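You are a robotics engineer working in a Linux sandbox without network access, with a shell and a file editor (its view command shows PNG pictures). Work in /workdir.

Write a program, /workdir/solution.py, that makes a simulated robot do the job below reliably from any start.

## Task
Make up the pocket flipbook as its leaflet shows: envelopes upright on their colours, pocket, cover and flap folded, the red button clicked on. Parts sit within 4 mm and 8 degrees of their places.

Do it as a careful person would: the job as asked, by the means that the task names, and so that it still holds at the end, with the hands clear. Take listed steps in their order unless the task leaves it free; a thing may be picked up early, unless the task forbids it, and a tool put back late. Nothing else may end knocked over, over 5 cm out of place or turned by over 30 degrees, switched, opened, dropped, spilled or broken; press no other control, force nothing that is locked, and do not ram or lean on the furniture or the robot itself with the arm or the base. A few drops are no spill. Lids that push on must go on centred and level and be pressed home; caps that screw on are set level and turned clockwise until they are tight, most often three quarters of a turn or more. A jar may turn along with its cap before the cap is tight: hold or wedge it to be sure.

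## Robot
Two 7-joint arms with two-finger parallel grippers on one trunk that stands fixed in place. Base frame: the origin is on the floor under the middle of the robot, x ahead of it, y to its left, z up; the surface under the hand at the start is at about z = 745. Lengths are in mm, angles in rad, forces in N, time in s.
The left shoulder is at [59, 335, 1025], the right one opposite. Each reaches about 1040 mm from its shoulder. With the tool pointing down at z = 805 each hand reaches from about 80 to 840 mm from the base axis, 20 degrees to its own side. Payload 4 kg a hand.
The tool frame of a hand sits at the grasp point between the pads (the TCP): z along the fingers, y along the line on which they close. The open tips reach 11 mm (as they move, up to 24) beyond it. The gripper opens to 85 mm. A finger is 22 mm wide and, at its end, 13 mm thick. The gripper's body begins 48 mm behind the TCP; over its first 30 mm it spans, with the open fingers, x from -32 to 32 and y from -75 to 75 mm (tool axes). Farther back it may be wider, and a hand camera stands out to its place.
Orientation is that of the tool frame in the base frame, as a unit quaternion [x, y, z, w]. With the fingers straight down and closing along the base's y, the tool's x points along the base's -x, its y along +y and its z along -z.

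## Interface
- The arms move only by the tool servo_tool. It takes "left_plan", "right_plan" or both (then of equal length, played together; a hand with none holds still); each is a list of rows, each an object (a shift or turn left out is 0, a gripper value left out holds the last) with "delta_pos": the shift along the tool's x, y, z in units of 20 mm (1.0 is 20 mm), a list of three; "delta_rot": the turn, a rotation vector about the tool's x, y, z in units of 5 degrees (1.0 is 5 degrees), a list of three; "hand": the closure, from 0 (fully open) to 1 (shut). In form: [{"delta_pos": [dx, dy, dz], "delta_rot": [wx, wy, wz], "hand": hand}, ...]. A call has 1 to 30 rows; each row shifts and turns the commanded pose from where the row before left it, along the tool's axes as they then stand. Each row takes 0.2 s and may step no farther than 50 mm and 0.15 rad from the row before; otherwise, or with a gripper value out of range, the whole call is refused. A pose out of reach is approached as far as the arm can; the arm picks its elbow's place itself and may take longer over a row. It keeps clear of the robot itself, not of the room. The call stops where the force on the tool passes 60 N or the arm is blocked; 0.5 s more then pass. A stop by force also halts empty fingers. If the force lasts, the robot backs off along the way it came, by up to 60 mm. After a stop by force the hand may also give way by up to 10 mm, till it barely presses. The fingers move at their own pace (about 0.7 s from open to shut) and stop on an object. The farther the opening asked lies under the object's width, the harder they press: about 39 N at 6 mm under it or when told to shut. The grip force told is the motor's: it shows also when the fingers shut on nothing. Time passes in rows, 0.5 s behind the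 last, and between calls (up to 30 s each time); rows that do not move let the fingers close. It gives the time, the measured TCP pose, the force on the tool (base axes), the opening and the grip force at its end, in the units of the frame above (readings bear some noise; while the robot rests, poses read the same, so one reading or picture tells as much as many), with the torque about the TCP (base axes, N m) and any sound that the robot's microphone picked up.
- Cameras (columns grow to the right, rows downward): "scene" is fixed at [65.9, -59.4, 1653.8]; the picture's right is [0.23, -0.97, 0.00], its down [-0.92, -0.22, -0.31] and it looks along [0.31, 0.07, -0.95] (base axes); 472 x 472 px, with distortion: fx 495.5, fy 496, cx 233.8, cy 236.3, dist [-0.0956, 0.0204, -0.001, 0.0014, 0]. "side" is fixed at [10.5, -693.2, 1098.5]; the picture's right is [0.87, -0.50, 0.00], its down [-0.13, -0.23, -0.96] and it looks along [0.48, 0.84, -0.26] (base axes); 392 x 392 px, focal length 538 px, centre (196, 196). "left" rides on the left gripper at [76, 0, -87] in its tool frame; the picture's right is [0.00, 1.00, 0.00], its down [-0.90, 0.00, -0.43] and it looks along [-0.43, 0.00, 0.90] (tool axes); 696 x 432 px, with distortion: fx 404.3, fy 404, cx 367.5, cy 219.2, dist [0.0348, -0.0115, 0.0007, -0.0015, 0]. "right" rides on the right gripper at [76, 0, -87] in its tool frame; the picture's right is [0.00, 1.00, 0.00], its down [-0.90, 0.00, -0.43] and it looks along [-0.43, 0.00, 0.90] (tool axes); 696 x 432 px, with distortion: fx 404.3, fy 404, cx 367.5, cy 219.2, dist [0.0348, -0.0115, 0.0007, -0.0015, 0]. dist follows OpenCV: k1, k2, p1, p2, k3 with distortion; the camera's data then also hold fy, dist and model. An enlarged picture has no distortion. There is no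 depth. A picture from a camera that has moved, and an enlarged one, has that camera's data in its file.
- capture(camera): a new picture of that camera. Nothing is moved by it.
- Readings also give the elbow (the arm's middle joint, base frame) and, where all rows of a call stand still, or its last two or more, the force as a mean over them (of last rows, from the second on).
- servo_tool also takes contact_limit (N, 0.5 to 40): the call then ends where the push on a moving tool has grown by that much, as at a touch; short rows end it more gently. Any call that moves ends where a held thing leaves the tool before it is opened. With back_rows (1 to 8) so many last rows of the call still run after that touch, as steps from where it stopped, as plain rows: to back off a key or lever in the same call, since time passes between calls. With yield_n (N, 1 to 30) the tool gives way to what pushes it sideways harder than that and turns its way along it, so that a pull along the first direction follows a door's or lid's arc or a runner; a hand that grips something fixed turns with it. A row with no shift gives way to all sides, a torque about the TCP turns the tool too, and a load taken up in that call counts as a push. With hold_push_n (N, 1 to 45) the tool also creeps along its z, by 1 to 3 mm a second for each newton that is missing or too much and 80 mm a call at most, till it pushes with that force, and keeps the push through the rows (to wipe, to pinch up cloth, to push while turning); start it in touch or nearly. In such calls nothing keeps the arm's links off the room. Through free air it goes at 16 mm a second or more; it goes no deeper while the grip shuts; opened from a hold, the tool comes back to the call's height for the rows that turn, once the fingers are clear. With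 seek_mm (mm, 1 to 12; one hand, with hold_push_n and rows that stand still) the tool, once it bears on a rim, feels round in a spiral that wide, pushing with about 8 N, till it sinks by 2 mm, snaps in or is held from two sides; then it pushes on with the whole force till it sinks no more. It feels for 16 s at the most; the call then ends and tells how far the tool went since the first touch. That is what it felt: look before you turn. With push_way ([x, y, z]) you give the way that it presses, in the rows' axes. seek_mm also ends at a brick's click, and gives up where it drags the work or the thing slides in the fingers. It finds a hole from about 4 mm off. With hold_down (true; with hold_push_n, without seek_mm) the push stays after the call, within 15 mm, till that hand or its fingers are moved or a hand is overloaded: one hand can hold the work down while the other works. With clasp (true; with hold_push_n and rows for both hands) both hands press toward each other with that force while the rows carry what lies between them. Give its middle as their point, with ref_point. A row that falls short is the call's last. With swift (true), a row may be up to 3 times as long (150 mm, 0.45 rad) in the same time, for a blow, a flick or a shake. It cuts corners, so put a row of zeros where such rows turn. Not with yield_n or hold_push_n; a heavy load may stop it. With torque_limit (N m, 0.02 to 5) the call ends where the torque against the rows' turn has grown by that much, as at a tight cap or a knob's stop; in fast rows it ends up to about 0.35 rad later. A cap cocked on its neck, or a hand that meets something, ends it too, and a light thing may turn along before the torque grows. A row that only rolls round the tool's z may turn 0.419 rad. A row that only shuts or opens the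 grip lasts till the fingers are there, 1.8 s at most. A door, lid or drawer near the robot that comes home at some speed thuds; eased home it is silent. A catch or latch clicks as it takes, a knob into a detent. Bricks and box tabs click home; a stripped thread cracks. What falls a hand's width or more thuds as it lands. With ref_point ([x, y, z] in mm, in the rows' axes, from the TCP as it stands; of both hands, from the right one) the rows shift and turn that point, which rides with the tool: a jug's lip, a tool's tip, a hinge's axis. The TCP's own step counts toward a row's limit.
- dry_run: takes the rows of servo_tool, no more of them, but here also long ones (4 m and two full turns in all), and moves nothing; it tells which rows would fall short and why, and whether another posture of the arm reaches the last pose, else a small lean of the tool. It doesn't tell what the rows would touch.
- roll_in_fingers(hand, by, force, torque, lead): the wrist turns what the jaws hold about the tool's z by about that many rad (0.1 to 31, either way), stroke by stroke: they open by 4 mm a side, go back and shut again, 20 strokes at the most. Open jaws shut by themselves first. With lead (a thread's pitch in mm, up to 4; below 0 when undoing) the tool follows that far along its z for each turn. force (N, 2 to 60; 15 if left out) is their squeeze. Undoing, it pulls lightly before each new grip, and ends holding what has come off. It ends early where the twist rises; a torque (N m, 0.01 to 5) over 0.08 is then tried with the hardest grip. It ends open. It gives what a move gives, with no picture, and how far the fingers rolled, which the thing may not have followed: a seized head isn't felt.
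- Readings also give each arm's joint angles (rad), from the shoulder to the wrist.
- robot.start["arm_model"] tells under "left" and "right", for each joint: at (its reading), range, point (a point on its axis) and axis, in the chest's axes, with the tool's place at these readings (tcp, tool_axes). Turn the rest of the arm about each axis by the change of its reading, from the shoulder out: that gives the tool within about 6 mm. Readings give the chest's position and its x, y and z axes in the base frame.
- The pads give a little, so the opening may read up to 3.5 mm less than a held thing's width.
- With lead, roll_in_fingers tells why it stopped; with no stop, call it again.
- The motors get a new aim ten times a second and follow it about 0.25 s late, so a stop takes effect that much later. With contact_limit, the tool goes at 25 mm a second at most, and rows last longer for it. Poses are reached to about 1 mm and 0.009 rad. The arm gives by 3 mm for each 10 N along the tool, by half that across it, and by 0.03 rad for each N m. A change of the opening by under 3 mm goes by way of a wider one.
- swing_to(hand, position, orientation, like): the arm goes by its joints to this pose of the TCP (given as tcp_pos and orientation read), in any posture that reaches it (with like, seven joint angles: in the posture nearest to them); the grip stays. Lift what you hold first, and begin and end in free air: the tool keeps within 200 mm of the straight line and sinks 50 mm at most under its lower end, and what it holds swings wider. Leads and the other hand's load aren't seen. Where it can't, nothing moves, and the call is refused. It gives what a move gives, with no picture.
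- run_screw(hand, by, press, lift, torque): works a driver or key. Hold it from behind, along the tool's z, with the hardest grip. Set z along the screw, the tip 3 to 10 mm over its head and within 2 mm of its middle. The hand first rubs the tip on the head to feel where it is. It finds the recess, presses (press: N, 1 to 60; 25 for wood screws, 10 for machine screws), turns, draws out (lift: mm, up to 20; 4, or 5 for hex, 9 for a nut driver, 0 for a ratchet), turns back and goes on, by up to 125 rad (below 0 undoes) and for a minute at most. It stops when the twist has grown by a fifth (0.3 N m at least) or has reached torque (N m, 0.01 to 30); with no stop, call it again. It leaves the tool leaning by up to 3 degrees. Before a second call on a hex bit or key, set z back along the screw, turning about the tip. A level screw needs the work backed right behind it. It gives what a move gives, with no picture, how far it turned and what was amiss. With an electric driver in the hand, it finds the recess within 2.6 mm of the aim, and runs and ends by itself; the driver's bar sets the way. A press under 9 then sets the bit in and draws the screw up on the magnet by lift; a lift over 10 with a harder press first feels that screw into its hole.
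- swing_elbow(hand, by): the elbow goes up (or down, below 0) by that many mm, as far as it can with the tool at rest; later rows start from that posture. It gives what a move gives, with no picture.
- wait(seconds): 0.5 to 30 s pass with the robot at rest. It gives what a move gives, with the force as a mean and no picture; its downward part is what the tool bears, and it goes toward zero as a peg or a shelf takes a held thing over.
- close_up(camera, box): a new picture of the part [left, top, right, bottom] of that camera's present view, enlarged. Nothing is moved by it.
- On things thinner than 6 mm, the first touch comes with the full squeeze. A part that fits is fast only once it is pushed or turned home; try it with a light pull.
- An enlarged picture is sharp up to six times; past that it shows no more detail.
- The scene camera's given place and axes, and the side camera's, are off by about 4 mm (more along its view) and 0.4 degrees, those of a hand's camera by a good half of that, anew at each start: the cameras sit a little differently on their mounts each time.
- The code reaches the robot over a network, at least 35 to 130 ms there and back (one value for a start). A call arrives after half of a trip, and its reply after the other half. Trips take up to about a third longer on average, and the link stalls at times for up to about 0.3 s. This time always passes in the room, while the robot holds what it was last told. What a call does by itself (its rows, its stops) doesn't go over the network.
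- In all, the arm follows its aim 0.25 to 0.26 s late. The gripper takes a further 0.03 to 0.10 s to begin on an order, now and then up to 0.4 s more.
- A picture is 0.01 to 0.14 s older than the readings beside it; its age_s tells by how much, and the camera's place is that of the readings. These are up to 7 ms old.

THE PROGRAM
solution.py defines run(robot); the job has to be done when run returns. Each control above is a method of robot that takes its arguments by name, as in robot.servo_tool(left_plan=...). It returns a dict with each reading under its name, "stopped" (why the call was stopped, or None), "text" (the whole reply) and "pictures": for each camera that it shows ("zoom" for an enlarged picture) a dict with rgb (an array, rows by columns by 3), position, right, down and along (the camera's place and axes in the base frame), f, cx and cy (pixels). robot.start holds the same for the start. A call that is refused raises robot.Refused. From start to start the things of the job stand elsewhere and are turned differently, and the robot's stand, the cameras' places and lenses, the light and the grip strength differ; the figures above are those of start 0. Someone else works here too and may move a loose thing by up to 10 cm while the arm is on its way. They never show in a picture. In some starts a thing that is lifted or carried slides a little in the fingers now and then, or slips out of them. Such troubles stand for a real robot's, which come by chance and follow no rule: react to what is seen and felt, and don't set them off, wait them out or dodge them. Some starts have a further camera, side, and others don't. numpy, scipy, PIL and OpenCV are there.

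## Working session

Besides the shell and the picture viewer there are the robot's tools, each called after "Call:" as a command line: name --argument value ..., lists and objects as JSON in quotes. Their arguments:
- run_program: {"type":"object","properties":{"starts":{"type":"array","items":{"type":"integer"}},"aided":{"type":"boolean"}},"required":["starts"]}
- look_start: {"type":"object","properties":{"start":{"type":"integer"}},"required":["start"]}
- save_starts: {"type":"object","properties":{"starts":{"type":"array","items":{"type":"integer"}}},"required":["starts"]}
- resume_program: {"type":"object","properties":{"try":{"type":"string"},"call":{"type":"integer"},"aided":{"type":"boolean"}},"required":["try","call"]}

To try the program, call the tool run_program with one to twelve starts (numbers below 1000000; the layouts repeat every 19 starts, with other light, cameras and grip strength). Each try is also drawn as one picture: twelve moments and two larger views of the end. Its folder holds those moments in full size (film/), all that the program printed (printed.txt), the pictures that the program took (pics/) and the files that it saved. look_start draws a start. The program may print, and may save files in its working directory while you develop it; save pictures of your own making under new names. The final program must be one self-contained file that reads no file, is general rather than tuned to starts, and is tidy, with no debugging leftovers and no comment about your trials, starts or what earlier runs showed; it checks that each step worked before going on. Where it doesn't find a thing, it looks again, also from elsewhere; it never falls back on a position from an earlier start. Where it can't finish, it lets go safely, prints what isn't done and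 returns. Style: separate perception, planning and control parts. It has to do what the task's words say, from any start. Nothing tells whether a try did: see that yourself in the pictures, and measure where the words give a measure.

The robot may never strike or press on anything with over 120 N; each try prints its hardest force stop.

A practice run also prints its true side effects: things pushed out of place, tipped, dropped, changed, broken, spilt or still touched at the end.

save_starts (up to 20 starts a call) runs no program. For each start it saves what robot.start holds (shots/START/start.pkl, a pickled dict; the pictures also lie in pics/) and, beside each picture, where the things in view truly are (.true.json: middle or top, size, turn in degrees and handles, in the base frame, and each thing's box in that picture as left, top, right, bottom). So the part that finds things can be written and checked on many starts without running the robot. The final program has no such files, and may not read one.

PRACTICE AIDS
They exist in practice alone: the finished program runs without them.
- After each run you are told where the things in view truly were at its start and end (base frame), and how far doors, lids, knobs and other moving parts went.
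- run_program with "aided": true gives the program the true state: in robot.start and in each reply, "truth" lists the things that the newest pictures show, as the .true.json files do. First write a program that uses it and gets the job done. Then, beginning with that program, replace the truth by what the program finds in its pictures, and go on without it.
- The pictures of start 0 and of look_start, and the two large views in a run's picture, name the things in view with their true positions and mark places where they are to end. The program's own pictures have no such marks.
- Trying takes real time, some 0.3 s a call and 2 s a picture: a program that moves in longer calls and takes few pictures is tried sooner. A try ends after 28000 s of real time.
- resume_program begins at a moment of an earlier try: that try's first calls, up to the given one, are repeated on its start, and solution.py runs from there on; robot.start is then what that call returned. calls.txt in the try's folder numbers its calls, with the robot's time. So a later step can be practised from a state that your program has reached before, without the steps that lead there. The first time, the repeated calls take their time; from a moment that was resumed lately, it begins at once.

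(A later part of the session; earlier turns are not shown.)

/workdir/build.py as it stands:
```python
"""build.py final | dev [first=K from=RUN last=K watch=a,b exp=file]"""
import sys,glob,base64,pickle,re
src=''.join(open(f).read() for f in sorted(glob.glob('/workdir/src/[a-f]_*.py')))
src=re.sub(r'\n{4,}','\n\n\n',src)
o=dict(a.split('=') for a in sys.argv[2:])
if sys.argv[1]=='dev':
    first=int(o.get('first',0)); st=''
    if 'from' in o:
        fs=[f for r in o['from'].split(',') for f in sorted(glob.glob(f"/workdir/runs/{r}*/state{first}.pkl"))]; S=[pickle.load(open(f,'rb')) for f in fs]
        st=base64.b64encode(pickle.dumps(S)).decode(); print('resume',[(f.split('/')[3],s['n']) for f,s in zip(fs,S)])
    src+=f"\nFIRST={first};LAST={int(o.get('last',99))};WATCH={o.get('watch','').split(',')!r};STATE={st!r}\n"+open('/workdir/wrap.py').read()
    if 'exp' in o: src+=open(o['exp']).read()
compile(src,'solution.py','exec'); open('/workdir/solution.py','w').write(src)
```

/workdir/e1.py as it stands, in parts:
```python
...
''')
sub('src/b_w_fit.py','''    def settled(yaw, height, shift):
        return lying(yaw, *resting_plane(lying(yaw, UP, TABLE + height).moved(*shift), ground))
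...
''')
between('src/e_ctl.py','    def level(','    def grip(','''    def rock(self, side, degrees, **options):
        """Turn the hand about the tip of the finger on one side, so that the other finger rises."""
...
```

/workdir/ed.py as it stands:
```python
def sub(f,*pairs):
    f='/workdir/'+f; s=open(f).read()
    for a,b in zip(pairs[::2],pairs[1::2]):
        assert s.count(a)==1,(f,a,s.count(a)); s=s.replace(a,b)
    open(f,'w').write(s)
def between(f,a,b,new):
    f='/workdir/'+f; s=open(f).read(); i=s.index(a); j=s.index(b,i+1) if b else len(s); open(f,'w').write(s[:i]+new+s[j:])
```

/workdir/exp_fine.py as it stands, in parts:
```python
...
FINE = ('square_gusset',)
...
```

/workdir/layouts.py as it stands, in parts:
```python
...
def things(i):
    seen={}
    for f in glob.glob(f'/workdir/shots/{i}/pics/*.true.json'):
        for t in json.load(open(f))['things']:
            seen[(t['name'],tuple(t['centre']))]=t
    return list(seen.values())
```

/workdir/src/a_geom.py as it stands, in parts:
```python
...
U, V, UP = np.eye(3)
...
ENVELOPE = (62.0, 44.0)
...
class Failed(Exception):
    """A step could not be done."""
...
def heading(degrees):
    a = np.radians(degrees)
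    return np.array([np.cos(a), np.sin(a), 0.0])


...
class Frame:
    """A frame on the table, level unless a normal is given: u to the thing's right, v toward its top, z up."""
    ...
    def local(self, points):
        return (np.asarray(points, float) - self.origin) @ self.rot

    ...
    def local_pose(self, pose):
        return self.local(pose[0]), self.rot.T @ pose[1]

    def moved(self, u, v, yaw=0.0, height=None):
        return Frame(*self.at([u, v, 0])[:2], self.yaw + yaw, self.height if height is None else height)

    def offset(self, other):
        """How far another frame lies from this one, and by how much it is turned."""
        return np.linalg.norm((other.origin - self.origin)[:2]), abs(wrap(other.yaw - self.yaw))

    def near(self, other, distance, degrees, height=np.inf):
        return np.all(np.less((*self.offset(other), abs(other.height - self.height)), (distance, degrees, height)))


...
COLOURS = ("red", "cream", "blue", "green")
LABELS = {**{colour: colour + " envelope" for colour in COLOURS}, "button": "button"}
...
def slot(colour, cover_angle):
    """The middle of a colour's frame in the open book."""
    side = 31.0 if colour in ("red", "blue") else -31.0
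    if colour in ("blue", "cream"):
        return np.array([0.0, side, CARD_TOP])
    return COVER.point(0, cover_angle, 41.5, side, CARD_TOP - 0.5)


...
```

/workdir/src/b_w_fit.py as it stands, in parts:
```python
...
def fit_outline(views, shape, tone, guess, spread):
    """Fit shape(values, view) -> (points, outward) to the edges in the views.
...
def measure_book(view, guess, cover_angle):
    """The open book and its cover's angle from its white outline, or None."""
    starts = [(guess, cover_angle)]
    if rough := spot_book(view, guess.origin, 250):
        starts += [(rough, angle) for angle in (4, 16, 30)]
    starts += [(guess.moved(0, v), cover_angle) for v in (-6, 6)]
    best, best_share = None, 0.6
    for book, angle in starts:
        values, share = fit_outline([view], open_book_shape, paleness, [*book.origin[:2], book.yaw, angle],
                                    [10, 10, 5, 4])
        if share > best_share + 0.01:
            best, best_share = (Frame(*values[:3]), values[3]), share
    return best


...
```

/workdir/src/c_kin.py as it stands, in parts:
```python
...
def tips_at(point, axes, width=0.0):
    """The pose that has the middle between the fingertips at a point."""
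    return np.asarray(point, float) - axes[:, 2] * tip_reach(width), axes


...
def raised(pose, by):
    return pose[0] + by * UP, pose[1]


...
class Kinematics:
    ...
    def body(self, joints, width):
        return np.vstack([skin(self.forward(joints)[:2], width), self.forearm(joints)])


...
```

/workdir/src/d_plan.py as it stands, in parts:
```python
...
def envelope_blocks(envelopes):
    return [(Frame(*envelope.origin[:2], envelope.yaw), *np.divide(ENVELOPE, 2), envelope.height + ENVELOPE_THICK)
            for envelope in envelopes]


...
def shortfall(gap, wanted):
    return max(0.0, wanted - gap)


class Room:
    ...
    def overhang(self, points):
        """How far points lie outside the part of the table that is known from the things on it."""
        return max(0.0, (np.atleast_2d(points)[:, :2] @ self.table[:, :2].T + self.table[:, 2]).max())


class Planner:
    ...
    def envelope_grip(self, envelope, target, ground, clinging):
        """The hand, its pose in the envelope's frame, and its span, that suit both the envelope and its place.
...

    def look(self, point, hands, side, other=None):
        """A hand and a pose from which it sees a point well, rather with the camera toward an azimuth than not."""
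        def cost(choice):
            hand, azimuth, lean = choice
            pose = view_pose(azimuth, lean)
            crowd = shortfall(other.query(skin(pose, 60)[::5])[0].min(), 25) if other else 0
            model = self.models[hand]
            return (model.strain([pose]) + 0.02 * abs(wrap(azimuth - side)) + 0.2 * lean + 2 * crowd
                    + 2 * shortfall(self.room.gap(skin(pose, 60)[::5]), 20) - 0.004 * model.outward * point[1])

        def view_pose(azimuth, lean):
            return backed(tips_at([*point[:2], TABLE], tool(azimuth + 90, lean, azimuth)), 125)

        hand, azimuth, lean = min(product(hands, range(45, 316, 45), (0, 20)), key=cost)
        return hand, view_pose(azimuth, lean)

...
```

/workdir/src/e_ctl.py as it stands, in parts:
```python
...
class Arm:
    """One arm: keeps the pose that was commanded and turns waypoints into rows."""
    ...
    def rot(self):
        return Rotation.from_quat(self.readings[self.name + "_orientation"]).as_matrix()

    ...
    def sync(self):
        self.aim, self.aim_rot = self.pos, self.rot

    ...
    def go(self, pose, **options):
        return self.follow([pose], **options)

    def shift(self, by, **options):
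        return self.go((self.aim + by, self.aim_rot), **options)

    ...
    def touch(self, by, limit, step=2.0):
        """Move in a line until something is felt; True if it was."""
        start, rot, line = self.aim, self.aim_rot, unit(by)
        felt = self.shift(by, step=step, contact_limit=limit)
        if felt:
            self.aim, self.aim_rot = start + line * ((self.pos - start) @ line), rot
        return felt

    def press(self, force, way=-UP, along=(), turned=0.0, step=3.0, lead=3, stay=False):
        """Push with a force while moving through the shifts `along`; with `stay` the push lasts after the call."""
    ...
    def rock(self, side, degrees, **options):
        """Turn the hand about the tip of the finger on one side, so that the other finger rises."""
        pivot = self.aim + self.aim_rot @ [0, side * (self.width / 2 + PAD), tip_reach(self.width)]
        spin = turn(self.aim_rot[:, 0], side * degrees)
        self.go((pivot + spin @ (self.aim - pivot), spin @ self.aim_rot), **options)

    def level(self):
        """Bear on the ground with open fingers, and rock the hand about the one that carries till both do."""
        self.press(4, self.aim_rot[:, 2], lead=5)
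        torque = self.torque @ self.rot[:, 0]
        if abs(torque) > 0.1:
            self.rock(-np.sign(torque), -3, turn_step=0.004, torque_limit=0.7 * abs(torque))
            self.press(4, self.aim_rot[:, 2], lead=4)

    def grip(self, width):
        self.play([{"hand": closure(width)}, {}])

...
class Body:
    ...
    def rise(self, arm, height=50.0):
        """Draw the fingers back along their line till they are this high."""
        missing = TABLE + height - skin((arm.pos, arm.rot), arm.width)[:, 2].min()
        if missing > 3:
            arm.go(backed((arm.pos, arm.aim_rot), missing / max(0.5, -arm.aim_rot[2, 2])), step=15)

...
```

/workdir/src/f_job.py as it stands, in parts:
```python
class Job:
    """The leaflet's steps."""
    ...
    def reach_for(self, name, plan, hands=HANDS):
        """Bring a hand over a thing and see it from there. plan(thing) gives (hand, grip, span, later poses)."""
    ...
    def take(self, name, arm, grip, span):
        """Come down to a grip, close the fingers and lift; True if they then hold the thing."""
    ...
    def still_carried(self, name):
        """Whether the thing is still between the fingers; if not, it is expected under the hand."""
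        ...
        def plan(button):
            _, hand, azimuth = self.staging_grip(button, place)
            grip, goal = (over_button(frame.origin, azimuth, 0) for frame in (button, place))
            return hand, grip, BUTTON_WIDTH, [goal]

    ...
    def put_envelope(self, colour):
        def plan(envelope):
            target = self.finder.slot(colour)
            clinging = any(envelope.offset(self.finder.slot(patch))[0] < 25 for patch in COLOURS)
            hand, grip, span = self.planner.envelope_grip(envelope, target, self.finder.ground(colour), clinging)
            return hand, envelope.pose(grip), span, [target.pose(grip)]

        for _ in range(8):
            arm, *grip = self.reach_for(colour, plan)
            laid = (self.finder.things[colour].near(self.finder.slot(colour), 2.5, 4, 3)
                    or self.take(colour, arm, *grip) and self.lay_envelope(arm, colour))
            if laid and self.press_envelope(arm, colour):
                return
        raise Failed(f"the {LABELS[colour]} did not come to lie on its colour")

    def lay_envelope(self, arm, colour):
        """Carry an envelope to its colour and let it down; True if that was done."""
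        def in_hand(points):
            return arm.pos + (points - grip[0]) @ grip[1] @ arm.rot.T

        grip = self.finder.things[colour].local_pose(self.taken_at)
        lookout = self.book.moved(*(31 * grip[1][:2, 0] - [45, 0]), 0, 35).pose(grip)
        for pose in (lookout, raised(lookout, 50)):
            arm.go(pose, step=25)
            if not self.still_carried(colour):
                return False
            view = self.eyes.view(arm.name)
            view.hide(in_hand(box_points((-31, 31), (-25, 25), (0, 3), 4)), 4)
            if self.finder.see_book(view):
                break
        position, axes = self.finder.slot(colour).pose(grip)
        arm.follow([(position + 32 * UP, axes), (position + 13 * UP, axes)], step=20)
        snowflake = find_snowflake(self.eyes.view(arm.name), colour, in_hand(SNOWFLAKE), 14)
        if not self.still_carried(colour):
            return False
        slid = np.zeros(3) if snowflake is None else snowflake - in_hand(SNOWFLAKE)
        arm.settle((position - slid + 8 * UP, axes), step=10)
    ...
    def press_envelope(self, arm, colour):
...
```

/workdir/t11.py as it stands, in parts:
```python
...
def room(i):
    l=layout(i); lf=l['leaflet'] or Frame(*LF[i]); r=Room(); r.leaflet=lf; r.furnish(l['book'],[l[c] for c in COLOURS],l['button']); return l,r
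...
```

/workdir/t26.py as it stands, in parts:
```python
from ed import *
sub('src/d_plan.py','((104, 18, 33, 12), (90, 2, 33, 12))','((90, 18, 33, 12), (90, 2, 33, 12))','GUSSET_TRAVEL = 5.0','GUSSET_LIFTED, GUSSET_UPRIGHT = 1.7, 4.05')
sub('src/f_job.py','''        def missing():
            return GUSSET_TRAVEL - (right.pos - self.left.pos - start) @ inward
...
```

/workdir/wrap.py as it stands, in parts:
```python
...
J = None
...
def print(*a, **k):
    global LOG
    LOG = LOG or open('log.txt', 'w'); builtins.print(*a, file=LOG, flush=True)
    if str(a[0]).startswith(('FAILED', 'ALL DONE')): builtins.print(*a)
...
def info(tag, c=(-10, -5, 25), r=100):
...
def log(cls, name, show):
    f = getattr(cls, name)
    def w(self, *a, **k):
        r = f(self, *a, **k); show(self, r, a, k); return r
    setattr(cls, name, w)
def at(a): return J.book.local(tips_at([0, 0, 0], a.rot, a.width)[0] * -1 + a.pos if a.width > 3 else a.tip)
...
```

```bash
cd /workdir && cat > /tmp/e.py <<'E'
from ed import sub
sub('src/b_w_fit.py','''    best, best_share = None, 0.6
    for book, angle in starts:
        values, share = fit_outline([view], open_book_shape, paleness, [*book.origin[:2], book.yaw, angle],
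                                    [10, 10, 5, 4])
        if share > best_share + 0.01:
            best, best_share = (Frame(*values[:3]), values[3]), share
    return best
''','''    best, best_score = None, 0.6
    for book, angle in starts:
        values, share = fit_outline([view], open_book_shape, paleness, [*book.origin[:2], book.yaw, angle],
                                    [10, 10, 5, 4])
        score = share - 0.004 * abs(values[3] - cover_angle)
        if score > best_score + 0.01:
            best, best_score = (Frame(*values[:3]), values[3] if score > 0.7 else cover_angle), score
    return best
''')
sub('src/e_ctl.py','''            self.rock(-np.sign(torque), -3, turn_step=0.004, torque_limit=0.7 * abs(torque))
''','''            side = -np.sign(torque)
            slant = max(0.0, -side * np.degrees(self.rot[2, 1]))
            self.rock(side, -3 - slant, turn_step=0.004, torque_limit=0.7 * abs(torque))
''')
E
PYTHONPATH=. python /tmp/e.py; cat > exp_k.py <<'E'

_play = Arm.play
def play(self, rows, **k):
    import sys
    r = _play(self, rows, **k); f = sys._getframe(1); names = []
    while f: names.append(f.f_code.co_name); f = f.f_back
    if 'close_on_envelope' in names:
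        print('  FINE', names[:3], np.round(at(self), 1), 'tilt', np.degrees(self.rot[2, :2]), 'F', np.round(self.force @ J.book.rot, 1), 'T', np.round(self.torque @ self.rot, 2).tolist(), f'w{self.width:.1f}')
        info('fine', c=J.book.local(self.pos) - [0, 0, 10], r=45); print('     ', [(t['centre'], t['tilt']) for t in INFO if 'hook' in t['name'] and np.linalg.norm(t['centre'] - self.pos) < 40][:1])
    return r
Arm.play = play
def experiment(J):
    for a in J.body.arms.values(): a.sync()
    J.finder.lifted.add('green'); J.finder.things['green'] = Frame(403, -58, -80, 4)
    try: J.put_envelope('green'); print('ALL DONE')
    except Failed as e: print('FAILED', e)
E
python build.py dev first=5 from=092_start181 exp=exp_k.py; sed -n 136,144p runs/092_start181/calls.txt | cut -c1-150
```

```text
resume [('092_start181', 125)]
136 234.8 s servo_tool
137 236.0 s servo_tool
138 237.6 s servo_tool
139 238.7 s servo_tool
140 239.8 s servo_tool
141 241.1 s swing_to
142 241.1 s capture
143 244.4 s servo_tool
144 250.8 s swing_to
```

Call:
resume_program --try "092_start181" --call 139 --aided true

```text
start 181: the program ran to its end; ended at 354 s after 102 calls; force stops 0; side effects: none; picture: runs/093_start181/film.png
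truly, at the start (base frame, mm): scored flipbook middle [428.0, 43.0, 755.0], turned -67.0 degrees; hook-backed envelope middle [527.0, 235.0, 759.0], turned -103.0 degrees; hook-backed envelope middle [409.0, -123.0, 759.0], turned -86.0 degrees; hook-backed envelope middle [495.0, -117.0, 759.0], turned -86.0 degrees; hook-backed envelope middle [443.0, 255.0, 759.0], turned -103.0 degrees; closure button middle [338.0, -78.0, 751.0], turned -162.0 degrees; envelope rest middle [452.0, -120.0, 751.0], turned 4.0 degrees; snowy roof middle [472.0, 348.0, 775.0], turned -90.0 degrees; pocket flipbook leaflet middle [707.0, 24.0, 878.0], turned -95.0 degrees; scored flipbook closure flap middle [455.0, -22.0, 752.0], turned to 22.0 degrees (shut 90.0, open 0.0); envelope rest middle [485.0, 245.0, 751.0], turned -13.0 degrees; window wall middle [569.0, 380.0, 780.0], turned -90.0 degrees; scored flipbook wing middle [447.0, -2.0, 746.0], turned to -0.0 degrees (shut 90.0, open 0.0); tall fir half middle [631.0, 360.0, 797.0], turned -90.0 degrees; battery tea light middle [370.0, 355.0, 763.0], turned -90.0 degrees; scored flipbook cover middle [393.0, 129.0, 751.0], turned to 6.9 degrees (shut 90.0, open 0.0)
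truly, at the end (base frame, mm): scored flipbook middle [438.0, 43.0, 755.0], turned -68.0 degrees; hook-backed envelope middle [432.0, 140.0, 748.0], turned -67.0 degrees; hook-backed envelope middle [374.0, 117.0, 748.0], turned -67.0 degrees; hook-backed envelope middle [469.0, 57.0, 748.0], turned -68.0 degrees; hook-backed envelope middle [410.0, 30.0, 748.0], turned -68.0 degrees; closure button middle [472.0, 153.0, 751.0], turned -163.0 degrees; scored flipbook cover middle [403.0, 130.0, 746.0], turned to 3.3 degrees (shut 90.0, open 0.0); scored flipbook spine middle [420.0, 87.0, 746.0], turned to -3.0 degrees (shut 90.0, open 0.0); scored flipbook gusset middle [380.0, 19.0, 746.0], turned to 0.4 degrees (shut 90.0, open 0.0); scored flipbook pocket middle [370.0, 3.0, 751.0], turned to 20.0 degrees (shut 90.0, open 0.0); scored flipbook wing middle [457.0, -2.0, 746.0], turned to 0.5 degrees (shut 90.0, open 0.0); envelope rest middle [485.0, 245.0, 751.0], turned -13.0 degrees; scored flipbook closure flap middle [465.0, -22.0, 752.0], turned to 22.0 degrees (shut 90.0, open 0.0); battery tea light middle [370.0, 355.0, 763.0], turned -90.0 degrees; snowy roof middle [472.0, 348.0, 775.0], turned -90.0 degrees; envelope rest middle [452.0, -120.0, 751.0], turned 4.0 degrees
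truly, parts that move: scored flipbook closure flap turns from 90 (shut) to 0 (open) degrees: 22 at the start, 22 to 22 on the way, 22 at the end; scored flipbook wing turns from 90 (shut) to 0 (open) degrees: -0 at the start, -0 to 0.5 on the way, 0.5 at the end; scored flipbook cover turns from 90 (shut) to 0 (open) degrees: 6.9 at the start, 1.4 to 6.9 on the way, 3.3 at the end; scored flipbook pocket turns from 90 (shut) to 0 (open) degrees: 20 at the start, 20 to 20 on the way, 20 at the end; scored flipbook spine turns from 90 (shut) to 0 (open) degrees: -0 at the start, -3.2 to 0.5 on the way, -3 at the end; scored flipbook gusset turns from 90 (shut) to 0 (open) degrees: -0 at the start, -0 to 0.9 on the way, 0.4 at the end
ALL DONE
```

```bash
cd /workdir && cut -c1-220 runs/093_start181/log.txt | head -70; sed -n 125,140p runs/092_start181/calls.txt
```

```text
 126 travel<reach_for r grip  [-44.8 -32.   53.5] F [ 1. -0. -1.] w71.2/0
 128 book True (427.9,41.0,-67.5,h0) 3.1 err [-0.5  1.4] 0.5 z8 t0
 128 book True (427.9,41.0,-67.5,h0) 3.0 err [-0.5  1.4] 0.5 z8 t0
 128 see green True (383.6,72.0,-68.0,h2,t2) err [0.3 0.4] 0.0 z4 t1
 130 travel<reach_for l grip  [-396.8   58.8  254.4] F [ 0. -1.  0.] w52.3/0
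 132 book True (428.4,43.5,-67.4,h0) 4.2 err [ 1.6 -0.1] 0.4 z8 t0
 132 see green True (383.6,73.8,-67.0,h2,t2) err [ 1.9 -0.3] -1.0 z4 t1
   snowflake [-0.5  0.2  0. ]
  FINE ['follow', 'w', 'go'] [-45.3 -29.8   1.8] tilt [ 1.9 -0. ] F [-0.1  0.9  1.3] T [-0.04, -0.04, 0.01] w52.8
   # fine g0 p20 s-2 c2 w0 f22 [ 1.6 -0.1  0. ] 0.4 0 (r-6.5 v-29.7 n4.8 t4)
      [([384.0, 72.0, 750.0], 4)]
  FINE ['press', 'w', 'level'] [-45.1 -29.7   1.7] tilt [ 1.9 -0. ] F [-0.2 -0.6  4.8] T [-0.02, -0.06, -0.01] w52.8
   # fine g0 p20 s-2 c2 w0 f22 [ 1.6 -0.1  0. ] 0.4 0 (r-6.5 v-29.7 n4.8 t4)
      [([384.0, 72.0, 750.0], 4)]
 140 level<close_on_envelope l press  [-45.1 -29.7   1.7] F [-0. -1.  5.] w52.8/0
   level [-0.02, -0.06, -0.01] [ 1.9 -0. ] [-45.1 -29.7   1.7]
  FINE ['follow', 'w', 'go'] [-45.2 -29.8   1.9] tilt [ 1.9 -0. ] F [0.2 0.1 1.3] T [-0.01, -0.0, 0.02] w52.8
   # fine g0 p20 s-2 c2 w0 f22 [ 1.6 -0.1  0. ] 0.4 0 (r-6.5 v-29.7 n4.8 t4)
      [([384.0, 72.0, 750.0], 4)]
  FINE ['grip', 'w', 'close_on_envelope'] [-44.7 -29.8   1.8] tilt [ 1.9 -0. ] F [-0.4 -0.8  3.2] T [-0.01, -0.02, 0.01] w43.9
   # fine g0 p20 s-2 c2 w0 f22 [2.  0.9 0. ] -0.6 0 (r-6.7 v-31.4 n4.9 t3)
      [([384.0, 72.0, 750.0], 3)]
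 146 close_on_envelope<take l grip  [-44.7 -29.8   1.8] F [-0. -1.  3.] w43.9/12
  FINE ['follow', 'w', 'go'] [-44.  -29.4   6. ] tilt [2.  8.7] F [ 0.4 -0.6  2.9] T [0.07, 0.01, 0.03] w43.9
   # fine g0 p20 s-2 c1 w0 f22 [3.3 1.4 0. ] 0.4 0 (r-6.5 v-29.7 n8.7 t9)
      [([386.0, 71.0, 754.0], 9)]
 152 book True (430.9,41.8,-67.3,h0) 4.2 err [ 0.7 -0.2] 0.3 z8 t0
 153 lay_envelope<put_envelope l follow False [-92.7 -29.8  16.2] F [-0.  0. -1.] w43.9/12
   snowflake [0.7 0.3 0. ]
 159 lay_envelope<put_envelope l touch True [-93.2 -32.5   1.6] F [-0. -1.  1.] w43.9/12
 160 release<lay_envelope l grip  [-93.1 -32.4   2.7] F [-0.  1.  1.] w50.2/0
 162 book True (431.1,42.6,-67.3,h0) 0.4 err [1.9 0.2] 0.3 z8 t0
   snowflake [ 2.2 -2.5  0. ]
 offset 3.4
 163 travel<reach_for l grip  [-91.7 -31.6  50.6] F [-1. -0. -0.] w53.0/0
 165 book True (431.2,42.7,-67.3,h0) 0.2 err [1.9 0.1] 0.3 z8 t0
 165 see green True (365.1,114.4,-67.0,h1) err [1.6 0.3] 0.0 z2 t1
   snowflake [-0.5  0.2  0. ]
  FINE ['follow', 'w', 'go'] [-92.2 -33.    1.7] tilt [-0.1 -0.1] F [-0.1 -0.7  0.2] T [0.04, 0.02, -0.0] w53.0
   # fine g0 p20 s-3 c3 w0 f22 [ 1.5 -0.8  0. ] 0.3 0
      [([365.0, 113.0, 748.0], 0)]
  FINE ['press', 'w', 'level'] [-91.9 -33.1   1.4] tilt [ 0.  -0.2] F [-0.8  0.1  3.3] T [0.08, -0.01, -0.03] w53.0
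   # fine g0 p20 s-3 c3 w0 f22 [ 1.5 -0.8  0. ] 0.3 0
      [([366.0, 113.0, 748.0], 0)]
 173 level<close_on_envelope l press  [-91.9 -33.1   1.4] F [-1.  0.  3.] w53.0/0
   level [0.08, -0.01, -0.03] [ 0.  -0.2] [-91.9 -33.1   1.4]
  FINE ['follow', 'w', 'go'] [-91.9 -33.2   1.6] tilt [0. 0.] F [-0.4  0.6  1.6] T [0.04, 0.03, 0.0] w53.0
   # fine g0 p20 s-3 c3 w0 f22 [ 1.5 -0.8  0. ] 0.3 0
      [([365.0, 113.0, 748.0], 0)]
  FINE ['grip', 'w', 'close_on_envelope'] [-91.3 -33.3   1.7] tilt [ 0.2 -0.4] F [-0.1 -0.6  6. ] T [0.16, -0.03, 0.02] w44.0
   # fine g0 p20 s-3 c3 w0 f22 [2.1 3.3 0. ] 0.3 0
      [([366.0, 113.0, 748.0], 0)]
 179 close_on_envelope<take l grip  [-91.3 -33.3   1.7] F [-0. -1.  6.] w44.0/12
  FINE ['follow', 'w', 'go'] [-91.  -33.2   6.4] tilt [-0.1  8.6] F [-0.2 -1.5  8.4] T [0.11, -0.03, 0.02] w41.1
   # fine g0 p20 s-3 c3 w0 f22 [2.1 3.3 0. ] 0.3 0 (r40.2 v-34.9 n7.1 t12)
      [([367.0, 113.0, 752.0], 12)]
 183 take<put_envelope l grip  [-91.  -32.7   9.1] F [-0. -0.  0.] w52.8/0
 183 TAKE FAILED green 1 [-91.  -32.7   9.1] [-0.1  0.   0.2]
 187 book True (434.7,43.1,-67.0,h0) 0.6 err [ 1.1 -0.1] 0.0 z8 t0
 187 see green True (367.1,113.1,-67.0,h1) err [ 0.1 -0.1] 0.0 z2 t1
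   snowflake [ 0.3 -0.7  0. ]
  FINE ['follow', 'w', 'go'] [-91.3 -34.6   1.2] tilt [0.1 0.1] F [-0.9 -0.5  0.9] T [-0.05, -0.0, -0.05] w52.8
   # fine g0 p20 s-3 c3 w0 f22 [ 1.1 -0.1  0. ] 0.0 0
      [([367.0, 113.0, 748.0], 0)]
  FINE ['press', 'w', 'level'] [-91.2 -34.2   1. ] tilt [0.  0.3] F [-0.2 -1.1  5.2] T [-0.15, -0.01, -0.03] w53.3
   # fine g0 p20 s-3 c3 w0 f22 [ 1.1 -0.1  0. ] 0.0 0
      [([367.0, 113.0, 748.0], 0)]
 195 level<close_on_envelope l press  [-91.2 -34.2   1. ] F [-0. -1.  5.] w53.3/1
  >> 196 servo_tool stopped in row 9 (left hand): the torque grew by the amount asked; the commanded pose is now the measured one ['stopped in row 9 (left hand): the torque grew by the amount asked; the commanded pose is
  FINE ['follow', 'w', 'go'] [-90.9 -34.3   0.7] tilt [-0.2  1.4] F [ 0.3 -0.1  0.9] T [0.04, -0.04, -0.03] w53.0
125 223.5 s servo_tool
126 225.2 s servo_tool
127 227.3 s swing_to
128 227.4 s capture
129 228.8 s servo_tool
130 228.8 s capture
131 230.6 s servo_tool
132 231.4 s servo_tool
133 232.1 s servo_tool
134 232.9 s servo_tool
135 233.6 s servo_tool
136 234.8 s servo_tool
137 236.0 s servo_tool
138 237.6 s servo_tool
139 238.7 s servo_tool
140 239.8 s servo_tool
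```

```bash
cd /workdir && cat > exp_k.py <<'E'

SPOTS = [(83, -65, -12), (80, -62, 10), (70, -70, -15), (95, -55, 0), (85, 58, 10), (60, -62, -10), (30, -85, 0), (20, -105, 15), (100, 0, 0), (70, -80, 20)]
_take = Job.take; TRIES = [0]
def take_drop(self, name, arm, grip, span):
    r = _take(self, name, arm, grip, span); TRIES[0] += 1
    if r:
        builtins.print('taken after', TRIES[0]); TRIES[0] = 0
    if r and SPOTS:
        u, v, yaw = SPOTS.pop(0); g = self.finder.things[name].local_pose(self.taken_at)
        pose = self.book.moved(u, v, yaw, 22).pose(g)
        arm.shift(10 * UP); arm.go(raised(pose, 12), step=20); arm.go(pose); arm.grip(span + 9); info('drop', c=(u, v, 0), r=60)
        print('   DROP', u, v, yaw, [(self.book.local(t['centre']), t['tilt']) for t in INFO if 'hook' in t['name'] and np.linalg.norm(t['centre'] - arm.pos) < 50][:1])
        builtins.print('drop', u, v, yaw, end=' '); self.planner.balked.clear()
        if not self.still_carried(name): raise Again()
    return r
Job.take = take_drop
class Again(Exception): pass
def experiment(J):
    while True:
        try: J.put_envelope('green'); print('ALL DONE'); break
        except Again: pass
        except Failed as e: print('FAILED', e); break
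E
python build.py dev first=5 from=092_start181 exp=exp_k.py
```

```text
resume [('092_start181', 125)]
```

Call:
resume_program --try "092_start181" --call 125 --aided true

```text
start 181: the program ran to its end; ended at 515 s after 153 calls; force stops 0; side effects: folio rest2 is still touched; picture: runs/094_start181/film.png
truly, at the start (base frame, mm): scored flipbook middle [428.0, 43.0, 755.0], turned -67.0 degrees; hook-backed envelope middle [527.0, 235.0, 759.0], turned -103.0 degrees; hook-backed envelope middle [409.0, -123.0, 759.0], turned -86.0 degrees; hook-backed envelope middle [495.0, -117.0, 759.0], turned -86.0 degrees; hook-backed envelope middle [443.0, 255.0, 759.0], turned -103.0 degrees; closure button middle [338.0, -78.0, 751.0], turned -162.0 degrees; envelope rest middle [452.0, -120.0, 751.0], turned 4.0 degrees; snowy roof middle [472.0, 348.0, 775.0], turned -90.0 degrees; pocket flipbook leaflet middle [707.0, 24.0, 878.0], turned -95.0 degrees; scored flipbook closure flap middle [455.0, -22.0, 752.0], turned to 22.0 degrees (shut 90.0, open 0.0); envelope rest middle [485.0, 245.0, 751.0], turned -13.0 degrees; window wall middle [569.0, 380.0, 780.0], turned -90.0 degrees; scored flipbook wing middle [447.0, -2.0, 746.0], turned to -0.0 degrees (shut 90.0, open 0.0); tall fir half middle [631.0, 360.0, 797.0], turned -90.0 degrees; battery tea light middle [370.0, 355.0, 763.0], turned -90.0 degrees; scored flipbook cover middle [393.0, 129.0, 751.0], turned to 6.9 degrees (shut 90.0, open 0.0)
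truly, at the end (base frame, mm): scored flipbook middle [429.0, 54.0, 755.0], turned -68.0 degrees; hook-backed envelope middle [423.0, 150.0, 752.0], turned -68.0 degrees; hook-backed envelope middle [400.0, -53.0, 748.0], turned -58.0 degrees; hook-backed envelope middle [460.0, 67.0, 748.0], turned -68.0 degrees; hook-backed envelope middle [401.0, 41.0, 748.0], turned -68.0 degrees; closure button middle [472.0, 153.0, 751.0], turned -163.0 degrees; scored flipbook closure flap middle [455.0, -11.0, 753.0], turned to 22.8 degrees (shut 90.0, open 0.0); scored flipbook wing middle [447.0, 9.0, 746.0], turned to 0.6 degrees (shut 90.0, open 0.0); scored flipbook pocket middle [360.0, 14.0, 751.0], turned to 20.0 degrees (shut 90.0, open 0.0); envelope rest middle [462.0, -116.0, 751.0], turned -1.0 degrees; scored flipbook gusset middle [371.0, 30.0, 746.0], turned to 0.9 degrees (shut 90.0, open 0.0); scored flipbook spine middle [411.0, 98.0, 746.0], turned to -0.4 degrees (shut 90.0, open 0.0); scored flipbook cover middle [393.0, 140.0, 750.0], turned to 6.3 degrees (shut 90.0, open 0.0); battery tea light middle [370.0, 355.0, 763.0], turned -90.0 degrees; snowy roof middle [472.0, 348.0, 775.0], turned -90.0 degrees; pocket flipbook leaflet middle [707.0, 24.0, 878.0], turned -95.0 degrees
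truly, parts that move: scored flipbook closure flap turns from 90 (shut) to 0 (open) degrees: 22 at the start, 21.6 to 22.8 on the way, 22.8 at the end; scored flipbook wing turns from 90 (shut) to 0 (open) degrees: -0 at the start, -0.2 to 1.6 on the way, 0.6 at the end; scored flipbook cover turns from 90 (shut) to 0 (open) degrees: 6.9 at the start, 3.4 to 9.7 on the way, 6.3 at the end; scored flipbook pocket turns from 90 (shut) to 0 (open) degrees: 20 at the start, 20 to 20 on the way, 20 at the end; scored flipbook spine turns from 90 (shut) to 0 (open) degrees: -0 at the start, -2.8 to 2.8 on the way, -0.4 at the end; scored flipbook gusset turns from 90 (shut) to 0 (open) degrees: -0 at the start, -0 to 0.9 on the way, 0.9 at the end
taken after 1
drop 83 -65 -12 taken after 4
drop 80 -62 10 FAILED the green envelope did not come to lie on its colour
```

```bash
cd /workdir && cut -c1-170 runs/094_start181/log.txt | grep -v "snowflake\|book \|travel\|level<"; ls runs/094_start181/*.png | tr '\n' ' ' | sed 's/runs.094_start181.//g'
```

```text
 128 see green True (408.8,-123.7,-86.1,h13) err [-0.7  0.2] 0.1 z12 t0
 135 close_on_envelope<take r grip  [145.  -82.   10.8] F [ 0. -0. -0.] w62.3/17
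  >> 138 servo_tool stopped in row 4 (right hand): the held thing left the tool; the commanded pose is now the measured one ['stopped in row 4 (right hand): the held thin
 140 take_drop<put_envelope r grip  [ 83.2 -66.8  21.9] F [-0.  0.  0.] w71.4/0
   # drop g1 p20 s-0 c5 w-0 f22 [0.1 0.2 0. ] 0.2 0 (r40.2 v32.4 n2.2 t0) (r-142.5 v-72.7 n19.2 t7)
   DROP 83 -65 -12 [(array([ 92.3, -72.2,   8. ]), 12)]
 145 see green True (398.5,-71.9,-73.0,h4,t6) err [-0.6 -0.3] -1.0 z6 t12
 147 see green True (399.2,-72.0,-72.0,h4,t6) err [-0.8 -1. ] -2.0 z6 t12
   level [0.07, -0.01, 0.03] [ 1.2 -8.7] [ 92.1 -80.9   6.8]
 155 close_on_envelope<take r grip  [ 92.4 -81.1   7.4] F [ 1. -1.  8.] w60.0/4
 156 take<take_drop r grip  [ 91.4 -81.2  10.7] F [0. 1. 0.] w70.3/0
 156 TAKE FAILED green 1 [ 91.4 -81.2  10.7] [0.6 0.  0.4]
 159 see green True (397.4,-72.0,-76.0,h4,t6) err [-1.3  1. ] 1.0 z8 t12
  >> 164 servo_tool stopped in row 19 (right hand): the torque grew by the amount asked; the commanded pose is now the measured one ['stopped in row 19 (right hand): the 
   level [-0.15, 0.03, 0.01] [-0.8  2.6] [ 90.4 -82.7   2.1]
 167 close_on_envelope<take r grip  [ 90.1 -81.7   2.4] F [1. 0. 3.] w61.3/8
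 169 take<take_drop r grip  [ 88.9 -81.9  11.1] F [-0.  0.  1.] w70.7/0
 169 TAKE FAILED green 2 [ 88.9 -81.9  11.1] [0.  0.1 0.8]
 172 see green True (398.3,-70.5,-75.0,h7,t12) err [-0.9  1. ] -1.0 z8 t13
  >> 178 servo_tool stopped in row 12 (right hand): the torque grew by the amount asked; the commanded pose is now the measured one ['stopped in row 12 (right hand): the 
   level [0.13, -0.06, 0.01] [ 1.8 -2.7] [ 92.7 -70.5   2.3]
 181 close_on_envelope<take r grip  [ 93.  -69.7   2.9] F [ 1. -1.  6.] w59.1/3
 182 take<take_drop r grip  [ 92.8 -69.5   5.7] F [-0.  0. -1.] w70.8/0
 182 TAKE FAILED green 3 [ 92.8 -69.5   5.7] [ 0.2  0.3 -1.3]
 186 see green True (400.3,-72.5,-76.0,h8,t12) err [-0.7  1. ] 1.0 z8 t14
   level [0.13, -0.03, -0.03] [11.5  4.6] [105.  -69.5   4.8]
 194 close_on_envelope<take r grip  [105.6 -68.2   4.5] F [2. 2. 4.] w43.9/10
 200 take_drop<put_envelope r grip  [ 91.6 -58.7  23.6] F [-0. -1. -1.] w53.3/0
   # drop g1 p20 s-0 c6 w1 f23 [-11.7   6.2   0. ] -0.7 0 (r40.0 v30.4 n2.5 t0) (r-139.4 v-67.3 n22.0 t4)
   DROP 80 -62 10 [(array([ 76.8, -62.2,   8. ]), 10)]
 206 see green True (399.8,-54.8,-57.0,h4,t11) err [-0.5  1.3] -1.0 z6 t10
 208 see green True (402.8,-53.1,-54.0,h0) err [-0.9 -2.8] -4.0 z6 t10
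 210 see green True (401.2,-53.6,-56.0,h0) err [-0.3 -1.2] -2.0 z6 t10
 214 take<take_drop r grip  [ 86.5 -54.2  12.6] F [-0.  1. -0.] w71.0/0
 214 TAKE FAILED green 1 [ 86.5 -54.2  12.6] [ 0.7  0.6 -0.1]
 218 see green True (397.4,-55.8,-59.0,h0) err [-0.2  3.1] 1.0 z6 t10
 220 see green True (397.7,-55.8,-59.0,h0) err [-0.4  2.9] 1.0 z6 t10
 224 take<take_drop r grip  [ 86.6 -57.6  13. ] F [ 0. -1.  1.] w71.0/0
 224 TAKE FAILED green 2 [ 86.6 -57.6  13. ] [-0.7 -0.5  1.1]
 228 see green True (401.8,-53.9,-56.0,h0) err [-0.9 -1.5] -2.0 z6 t10
 230 see green True (401.2,-54.0,-56.0,h0) err [-0.7 -1. ] -2.0 z6 t10
 234 take<take_drop r grip  [ 85.7 -55.8  12.3] F [-0. -0. -0.] w71.0/0
 234 TAKE FAILED green 3 [ 85.7 -55.8  12.3] [-0.1  0.2 -0.3]
 238 see green True (397.5,-55.8,-58.0,h0) err [-0.2  3. ] 0.0 z6 t10
 240 see green True (397.9,-55.5,-58.0,h0) err [-0.2  2.6] 0.0 z6 t10
 244 take<take_drop r grip  [ 86.3 -57.5  12.9] F [ 1. -0.  0.] w71.0/0
 244 TAKE FAILED green 4 [ 86.3 -57.5  12.9] [ 0.2 -1.2  0. ]
 248 see green True (401.6,-53.7,-55.0,h0) err [-0.6 -1.5] -3.0 z6 t10
 250 see green True (401.5,-53.7,-56.0,h0) err [-0.6 -1.4] -2.0 z6 t10
 254 take<take_drop r grip  [ 85.8 -54.3  11.7] F [-1.  0.  0.] w71.0/0
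 254 TAKE FAILED green 5 [ 85.8 -54.3  11.7] [-0.1  0.5  0.1]
 258 see green True (397.8,-55.6,-58.0,h0) err [-0.2  2.7] 0.0 z6 t10
 260 see green True (397.6,-55.6,-59.0,h0) err [-0.2  2.9] 1.0 z6 t10
 264 take<take_drop r grip  [ 85.7 -57.6  12.9] F [0. 0. 0.] w71.0/0
 264 TAKE FAILED green 6 [ 85.7 -57.6  12.9] [ 0.1 -0.2  0.3]
 267 see green True (399.8,-53.8,-57.0,h0) err [-0.5  0.6] -1.0 z2 t3
 271 take<take_drop r grip  [ 88.9 -64.4  12.5] F [0. 0. 0.] w71.0/0
 271 TAKE FAILED green 7 [ 88.9 -64.4  12.5] [ 0.1 -0.1  0.3]
 274 see green True (400.1,-53.7,-57.0,h0) err [-0.7  0.3] -1.0 z2 t3
 278 take<take_drop r grip  [ 86.8 -55.4  12.7] F [ 0. -1.  0.] w71.0/0
 278 TAKE FAILED green 8 [ 86.8 -55.4  12.7] [-0.6 -0.4  0. ]
FAILED the green envelope did not come to lie on its colour
film.png i141_drop_side.png i142_drop_scene.png i201_drop_side.png i202_drop_scene.png v128_right.png v130_right.png v145_right.png v147_right.png v149_right.png v159_right.png v161_right.png v172_right.png v174_right.png v186_right.png v188_right.png v206_right.png v208_right.png v210_right.png v212_right.png v218_right.png v220_right.png v222_right.png v228_right.png v230_right.png v232_right.png v238_right.png v240_right.png v242_right.png v248_right.png v250_right.png v252_right.png v258_right.png v260_right.png v262_right.png v267_right.png v269_right.png v274_right.png v276_right.png 
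```

```bash
cd /workdir && cat src/a_geom.py | sed -n 1,200p | cut -c1-160
```

```text
"""Makes up the pocket flipbook: envelopes, pocket, cover, flap and button.

The parts of this file: geometry and dimensions, perception, planning, control, and the job's steps.
Lengths are in mm, angles in degrees (joints in rad), forces in N.
"""
from contextlib import suppress
from functools import lru_cache, partial
from itertools import product

import cv2
import numpy as np
from scipy.optimize import least_squares
from scipy.spatial import ConvexHull, cKDTree
from scipy.spatial.transform import Rotation

# ======================================================================== geometry and dimensions

U, V, UP = np.eye(3)
TABLE = 745.0

FULL_OPEN = 85.5
PAD = 6.35

ENVELOPE = (62.0, 44.0)
ENVELOPE_THICK = 3.0
SNOWFLAKE = np.array([0.0, 9.0, ENVELOPE_THICK])
REST_TOP = 13.0
CARD_TOP, SHUT_COVER, SHUT_FLAP = 1.2, 10.3, 12.5
PIN = np.array([19.0, 0.0, 18.7])
PIN_BALL = 0.8
BUTTON_RADIUS, BUTTON_HEIGHT, BUTTON_SEAT = 8.6, 12.0, 12.6
BUTTON_PROFILE = [(0, 0), (0, 9.3), (0.8, 10.6), (2.5, 11.5), (5, 12)]
LEAFLET_WIDTH, LEAFLET_HEIGHT, LEAFLET_LEAN, LEAFLET_DOUBT = 420.0, 265.0, 32.0, 3.0


class Failed(Exception):
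    """A step could not be done."""


def turn(axis, degrees):
    axis = np.asarray(axis, float)
    return Rotation.from_rotvec(axis / np.linalg.norm(axis) * np.radians(degrees)).as_matrix()


def angle_between(axes, other):
    return Rotation.from_matrix(axes.T @ other).magnitude()


def heading(degrees):
    a = np.radians(degrees)
    return np.array([np.cos(a), np.sin(a), 0.0])


def wrap(degrees):
    return (degrees + 180.0) % 360.0 - 180.0


def unit(vectors):
    return vectors / np.linalg.norm(vectors, axis=-1, keepdims=True)


def cross(a, b):
    """np.cross for two single vectors, and much quicker."""
    return np.array([a[1] * b[2] - a[2] * b[1], a[2] * b[0] - a[0] * b[2], a[0] * b[1] - a[1] * b[0]])


class Frame:
    """A frame on the table, level unless a normal is given: u to the thing's right, v toward its top, z up."""

    def __init__(self, x, y, yaw, height=0.0, normal=UP):
        self.origin = np.array([x, y, TABLE + height], float)
        self.yaw, self.height, self.normal = float(wrap(yaw)), height, normal
        self.u = unit(cross(heading(yaw + 90), normal))
        self.v = cross(normal, self.u)
        self.rot = np.column_stack([self.u, self.v, normal])

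    def at(self, points):
        return self.origin + np.asarray(points, float) @ self.rot.T

    def local(self, points):
        return (np.asarray(points, float) - self.origin) @ self.rot

    def pose(self, pose):
        """A tool pose (position, axes) given in this frame, in the base frame."""
        return self.at(pose[0]), self.rot @ pose[1]

    def local_pose(self, pose):
        return self.local(pose[0]), self.rot.T @ pose[1]

    def moved(self, u, v, yaw=0.0, height=None):
        return Frame(*self.at([u, v, 0])[:2], self.yaw + yaw, self.height if height is None else height)

    def offset(self, other):
        """How far another frame lies from this one, and by how much it is turned."""
        return np.linalg.norm((other.origin - self.origin)[:2]), abs(wrap(other.yaw - self.yaw))

    def near(self, other, distance, degrees, height=np.inf):
        return np.all(np.less((*self.offset(other), abs(other.height - self.height)), (distance, degrees, height)))


class Fold:
    """A panel that hangs on the book's back by a narrow strip, with a score on either side of the strip."""

    def __init__(self, azimuth, hinge, strip, length):
        self.azimuth, self.hinge, self.strip, self.length = azimuth, hinge, strip, length
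        self.out = heading(azimuth)

    def along(self, angle):
        """The direction from the hinge to the edge of a panel that is lifted by this angle."""
        return self.out * np.cos(np.radians(angle)) + UP * np.sin(np.radians(angle))

    def point(self, strip_angle, angle, reach, side, face=-0.5):
        """A point `reach` up the panel, `side` along its hinge and `face` off its middle toward the inside."""
        root = self.out * self.hinge + self.strip * self.along(strip_angle) + 0.5 * UP
        return root + reach * self.along(angle) + face * self.along(angle + 90) + side * np.abs(np.cross(UP, self.out))

    def arc(self, start, end, count, radius=None):
        """The shifts of the panel's edge, or of another radius, as it is lifted in so many steps between two angles."""
        points = (radius or self.length) * np.array([self.along(angle) for angle in np.linspace(start, end, count + 1)])
        return points[1:] - points[0]


CIRCLE = np.array([heading(angle) for angle in range(0, 360, 8)])
POCKET = Fold(-90, 60.0, 4.7, 36.0)
COVER = Fold(180, 43.0, 8.7, 83.0)
FLAP = Fold(0, 43.0, 10.8, 36.0)
POCKET_ANGLE, FLAP_ANGLE = 20.0, 22.0
COLOURS = ("red", "cream", "blue", "green")
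LABELS = {**{colour: colour + " envelope" for colour in COLOURS}, "button": "button"}
HANDS = ("left", "right")


def slot(colour, cover_angle):
    """The middle of a colour's frame in the open book."""
    side = 31.0 if colour in ("red", "blue") else -31.0
    if colour in ("blue", "cream"):
        return np.array([0.0, side, CARD_TOP])
    return COVER.point(0, cover_angle, 41.5, side, CARD_TOP - 0.5)


def corners(width, depth):
    return np.array([[-1, -1, 0], [1, -1, 0], [1, 1, 0], [-1, 1, 0]]) * [width / 2, depth / 2, 0]


def sheet(width, depth, height):
    """Points all over a level rectangle."""
    u, v = np.meshgrid(*(np.linspace(-size / 2, size / 2, int(size / 1.5)) for size in (width, depth)))
    return np.column_stack([u.ravel(), v.ravel(), np.full(u.size, height)])


def open_book_top():
    """Points all over the open book, in its frame, with the cover down as it is under a finger."""
    x, y = (axis.reshape(-1, 1) for axis in np.meshgrid(np.linspace(0, 1, 25), np.linspace(-1, 1, 60)))
    return np.vstack([sheet(188, 120, CARD_TOP) - 40.5 * U, FLAP.point(0, FLAP_ANGLE, FLAP.length * x, 45 * y, 0.7),
                      POCKET.point(0, POCKET_ANGLE, POCKET.length * x, 27.5 * x + (39 - 29.5 * x) * y, 0.7),
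                      PIN * U + 5 * CIRCLE + 8.5 * UP, PIN + 1.9 * CIRCLE])


def closed_book_top():
    """Points all over the closed book, in its frame."""
    return np.vstack([sheet(2 * COVER.hinge, 2 * POCKET.hinge, SHUT_COVER),
                      sheet(FLAP.length, 90, SHUT_FLAP) + (FLAP.hinge - FLAP.length / 2) * U])


def resting_plane(envelope, ground):
    """The plane (normal, offset) in which an envelope comes to rest, if let down on the table and these points."""
    under = np.all(np.abs(envelope.local(ground)[:, :2]) < np.array(ENVELOPE) / 2, 1)
    foot = envelope.at(corners(*ENVELOPE)) * [1, 1, 0] + TABLE * UP
    planes = ConvexHull(np.vstack([ground[under], foot, foot - 5 * UP])).equations
    planes = planes[planes[:, 2] > 0.5]
    plane = planes[((planes[:, :2] @ envelope.origin[:2] + planes[:, 3]) / planes[:, 2]).argmax()]
    return plane[:3], -plane[3]
```

```bash
cd /workdir && cat > /tmp/e.py <<'E'
from ed import sub
sub('src/a_geom.py','from itertools import product','from itertools import product, takewhile')
sub('src/d_plan.py','''    def look(self, point, hands, side, other=None):''','''    def drag(self, envelope, ground):
        """The shift over the bare table that frees a fallen envelope best from what is under and round it; or None."""
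        def beyond(shift, points):
            return np.abs(Frame(*(envelope.origin + shift)[:2], envelope.yaw).local(points)[:, :2]) - HALF_ENVELOPE

        def free(shift):
            return beyond(shift, beside).max(1).min(initial=1) > 0

        def cost(shift):
            gaps = beyond(shift, ground)
            lanes = [gaps[gaps[:, 1 - k] + HALF_ENVELOPE[1 - k] < 14, k].min(initial=19) for k in (0, 1)]
            return (2 * shortfall(gaps.max(1).min(), 4) + shortfall(max(lanes), 19) + 0.1 * np.linalg.norm(shift)
                    + 0.5 * self.room.overhang(envelope.origin + shift))

        stay = np.zeros(3)
        beside = ground[beyond(stay, ground).max(1) > 3]
        ways = [takewhile(free, np.arange(5, 65, 5)[:, None] * heading(azimuth)) for azimuth in range(0, 360, 15)]
        best = min((shift for way in ways for shift in way), key=cost, default=stay)
        return best if cost(best) < cost(stay) - 4 else None

    def look(self, point, hands, side, other=None):''')
sub('src/a_geom.py','''ENVELOPE = (62.0, 44.0)
''','''ENVELOPE = (62.0, 44.0)
HALF_ENVELOPE = np.divide(ENVELOPE, 2)
''')
sub('src/a_geom.py','< np.array(ENVELOPE) / 2, 1)','< HALF_ENVELOPE, 1)')
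sub('src/d_plan.py','*np.divide(ENVELOPE, 2),','*HALF_ENVELOPE,')
sub('src/f_job.py','''        def plan(envelope):
            target = self.finder.slot(colour)
            clinging = any(envelope.offset(self.finder.slot(patch))[0] < 25 for patch in COLOURS)
            hand, grip, span = self.planner.envelope_grip(envelope, target, self.finder.ground(colour), clinging)
            return hand, envelope.pose(grip), span, [target.pose(grip)]

        for _ in range(8):
            arm, *grip = self.reach_for(colour, plan)
            laid = (self.finder.things[colour].near(self.finder.slot(colour), 2.5, 4, 3)
                    or self.take(colour, arm, *grip) and self.lay_envelope(arm, colour))
            if laid and self.press_envelope(arm, colour):
                return
        raise Failed(f"the {LABELS[colour]} did not come to lie on its colour")
''','''        def plan(envelope):
            target, ground = self.finder.slot(colour), self.finder.ground(colour)
            hand, grip, span = self.planner.envelope_grip(envelope, target, ground, self.may_cling(envelope))
            return hand, envelope.pose(grip), span, [target.pose(grip)]

        missed = False
        for _ in range(12):
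            arm, *grip = self.reach_for(colour, plan)
            laid = self.finder.things[colour].near(self.finder.slot(colour), 2.5, 4, 3)
            if not laid and missed and self.drag_envelope(arm, colour):
                missed = False
            elif not laid:
                missed = not self.take(colour, arm, *grip)
                laid = not missed and self.lay_envelope(arm, colour)
            if laid and self.press_envelope(arm, colour):
                return
        raise Failed(f"the {LABELS[colour]} did not come to lie on its colour")

    def may_cling(self, envelope):
        return any(envelope.offset(self.finder.slot(colour))[0] < 25 for colour in COLOURS)

    def drag_envelope(self, arm, colour):
        """Draw a fallen envelope out into the open with the shut fingers; False if there is no way for it."""
        envelope = self.finder.things[colour]
        shift = self.planner.drag(envelope, self.finder.ground(colour))
        if shift is None or colour not in self.finder.lifted or self.may_cling(envelope):
            return False
        arm.grip(0)
        arm.go(tips_at(envelope.origin + 14 * UP, arm.aim_rot), step=15)
        if arm.touch(-20 * UP, 1.5):
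            arm.press(3, along=[shift])
            self.finder.things[colour] = Frame(*(envelope.origin + shift)[:2], envelope.yaw)
        self.body.rise(arm)
        return True
''')
E
PYTHONPATH=. python /tmp/e.py; cat >> wrap.py <<'E'
log(Planner, 'drag', lambda s, r, a, k: print(' DRAG', J.book.local(a[0].origin), r is not None and r @ J.book.rot))
E
sed -i 's/except Failed as e: print(.FAILED., e); break/except Failed as e: print("FAILED", e); J.let_go(); break/' exp_k.py
python build.py dev first=5 from=092_start181 exp=exp_k.py
```

```text
resume [('092_start181', 125)]
```

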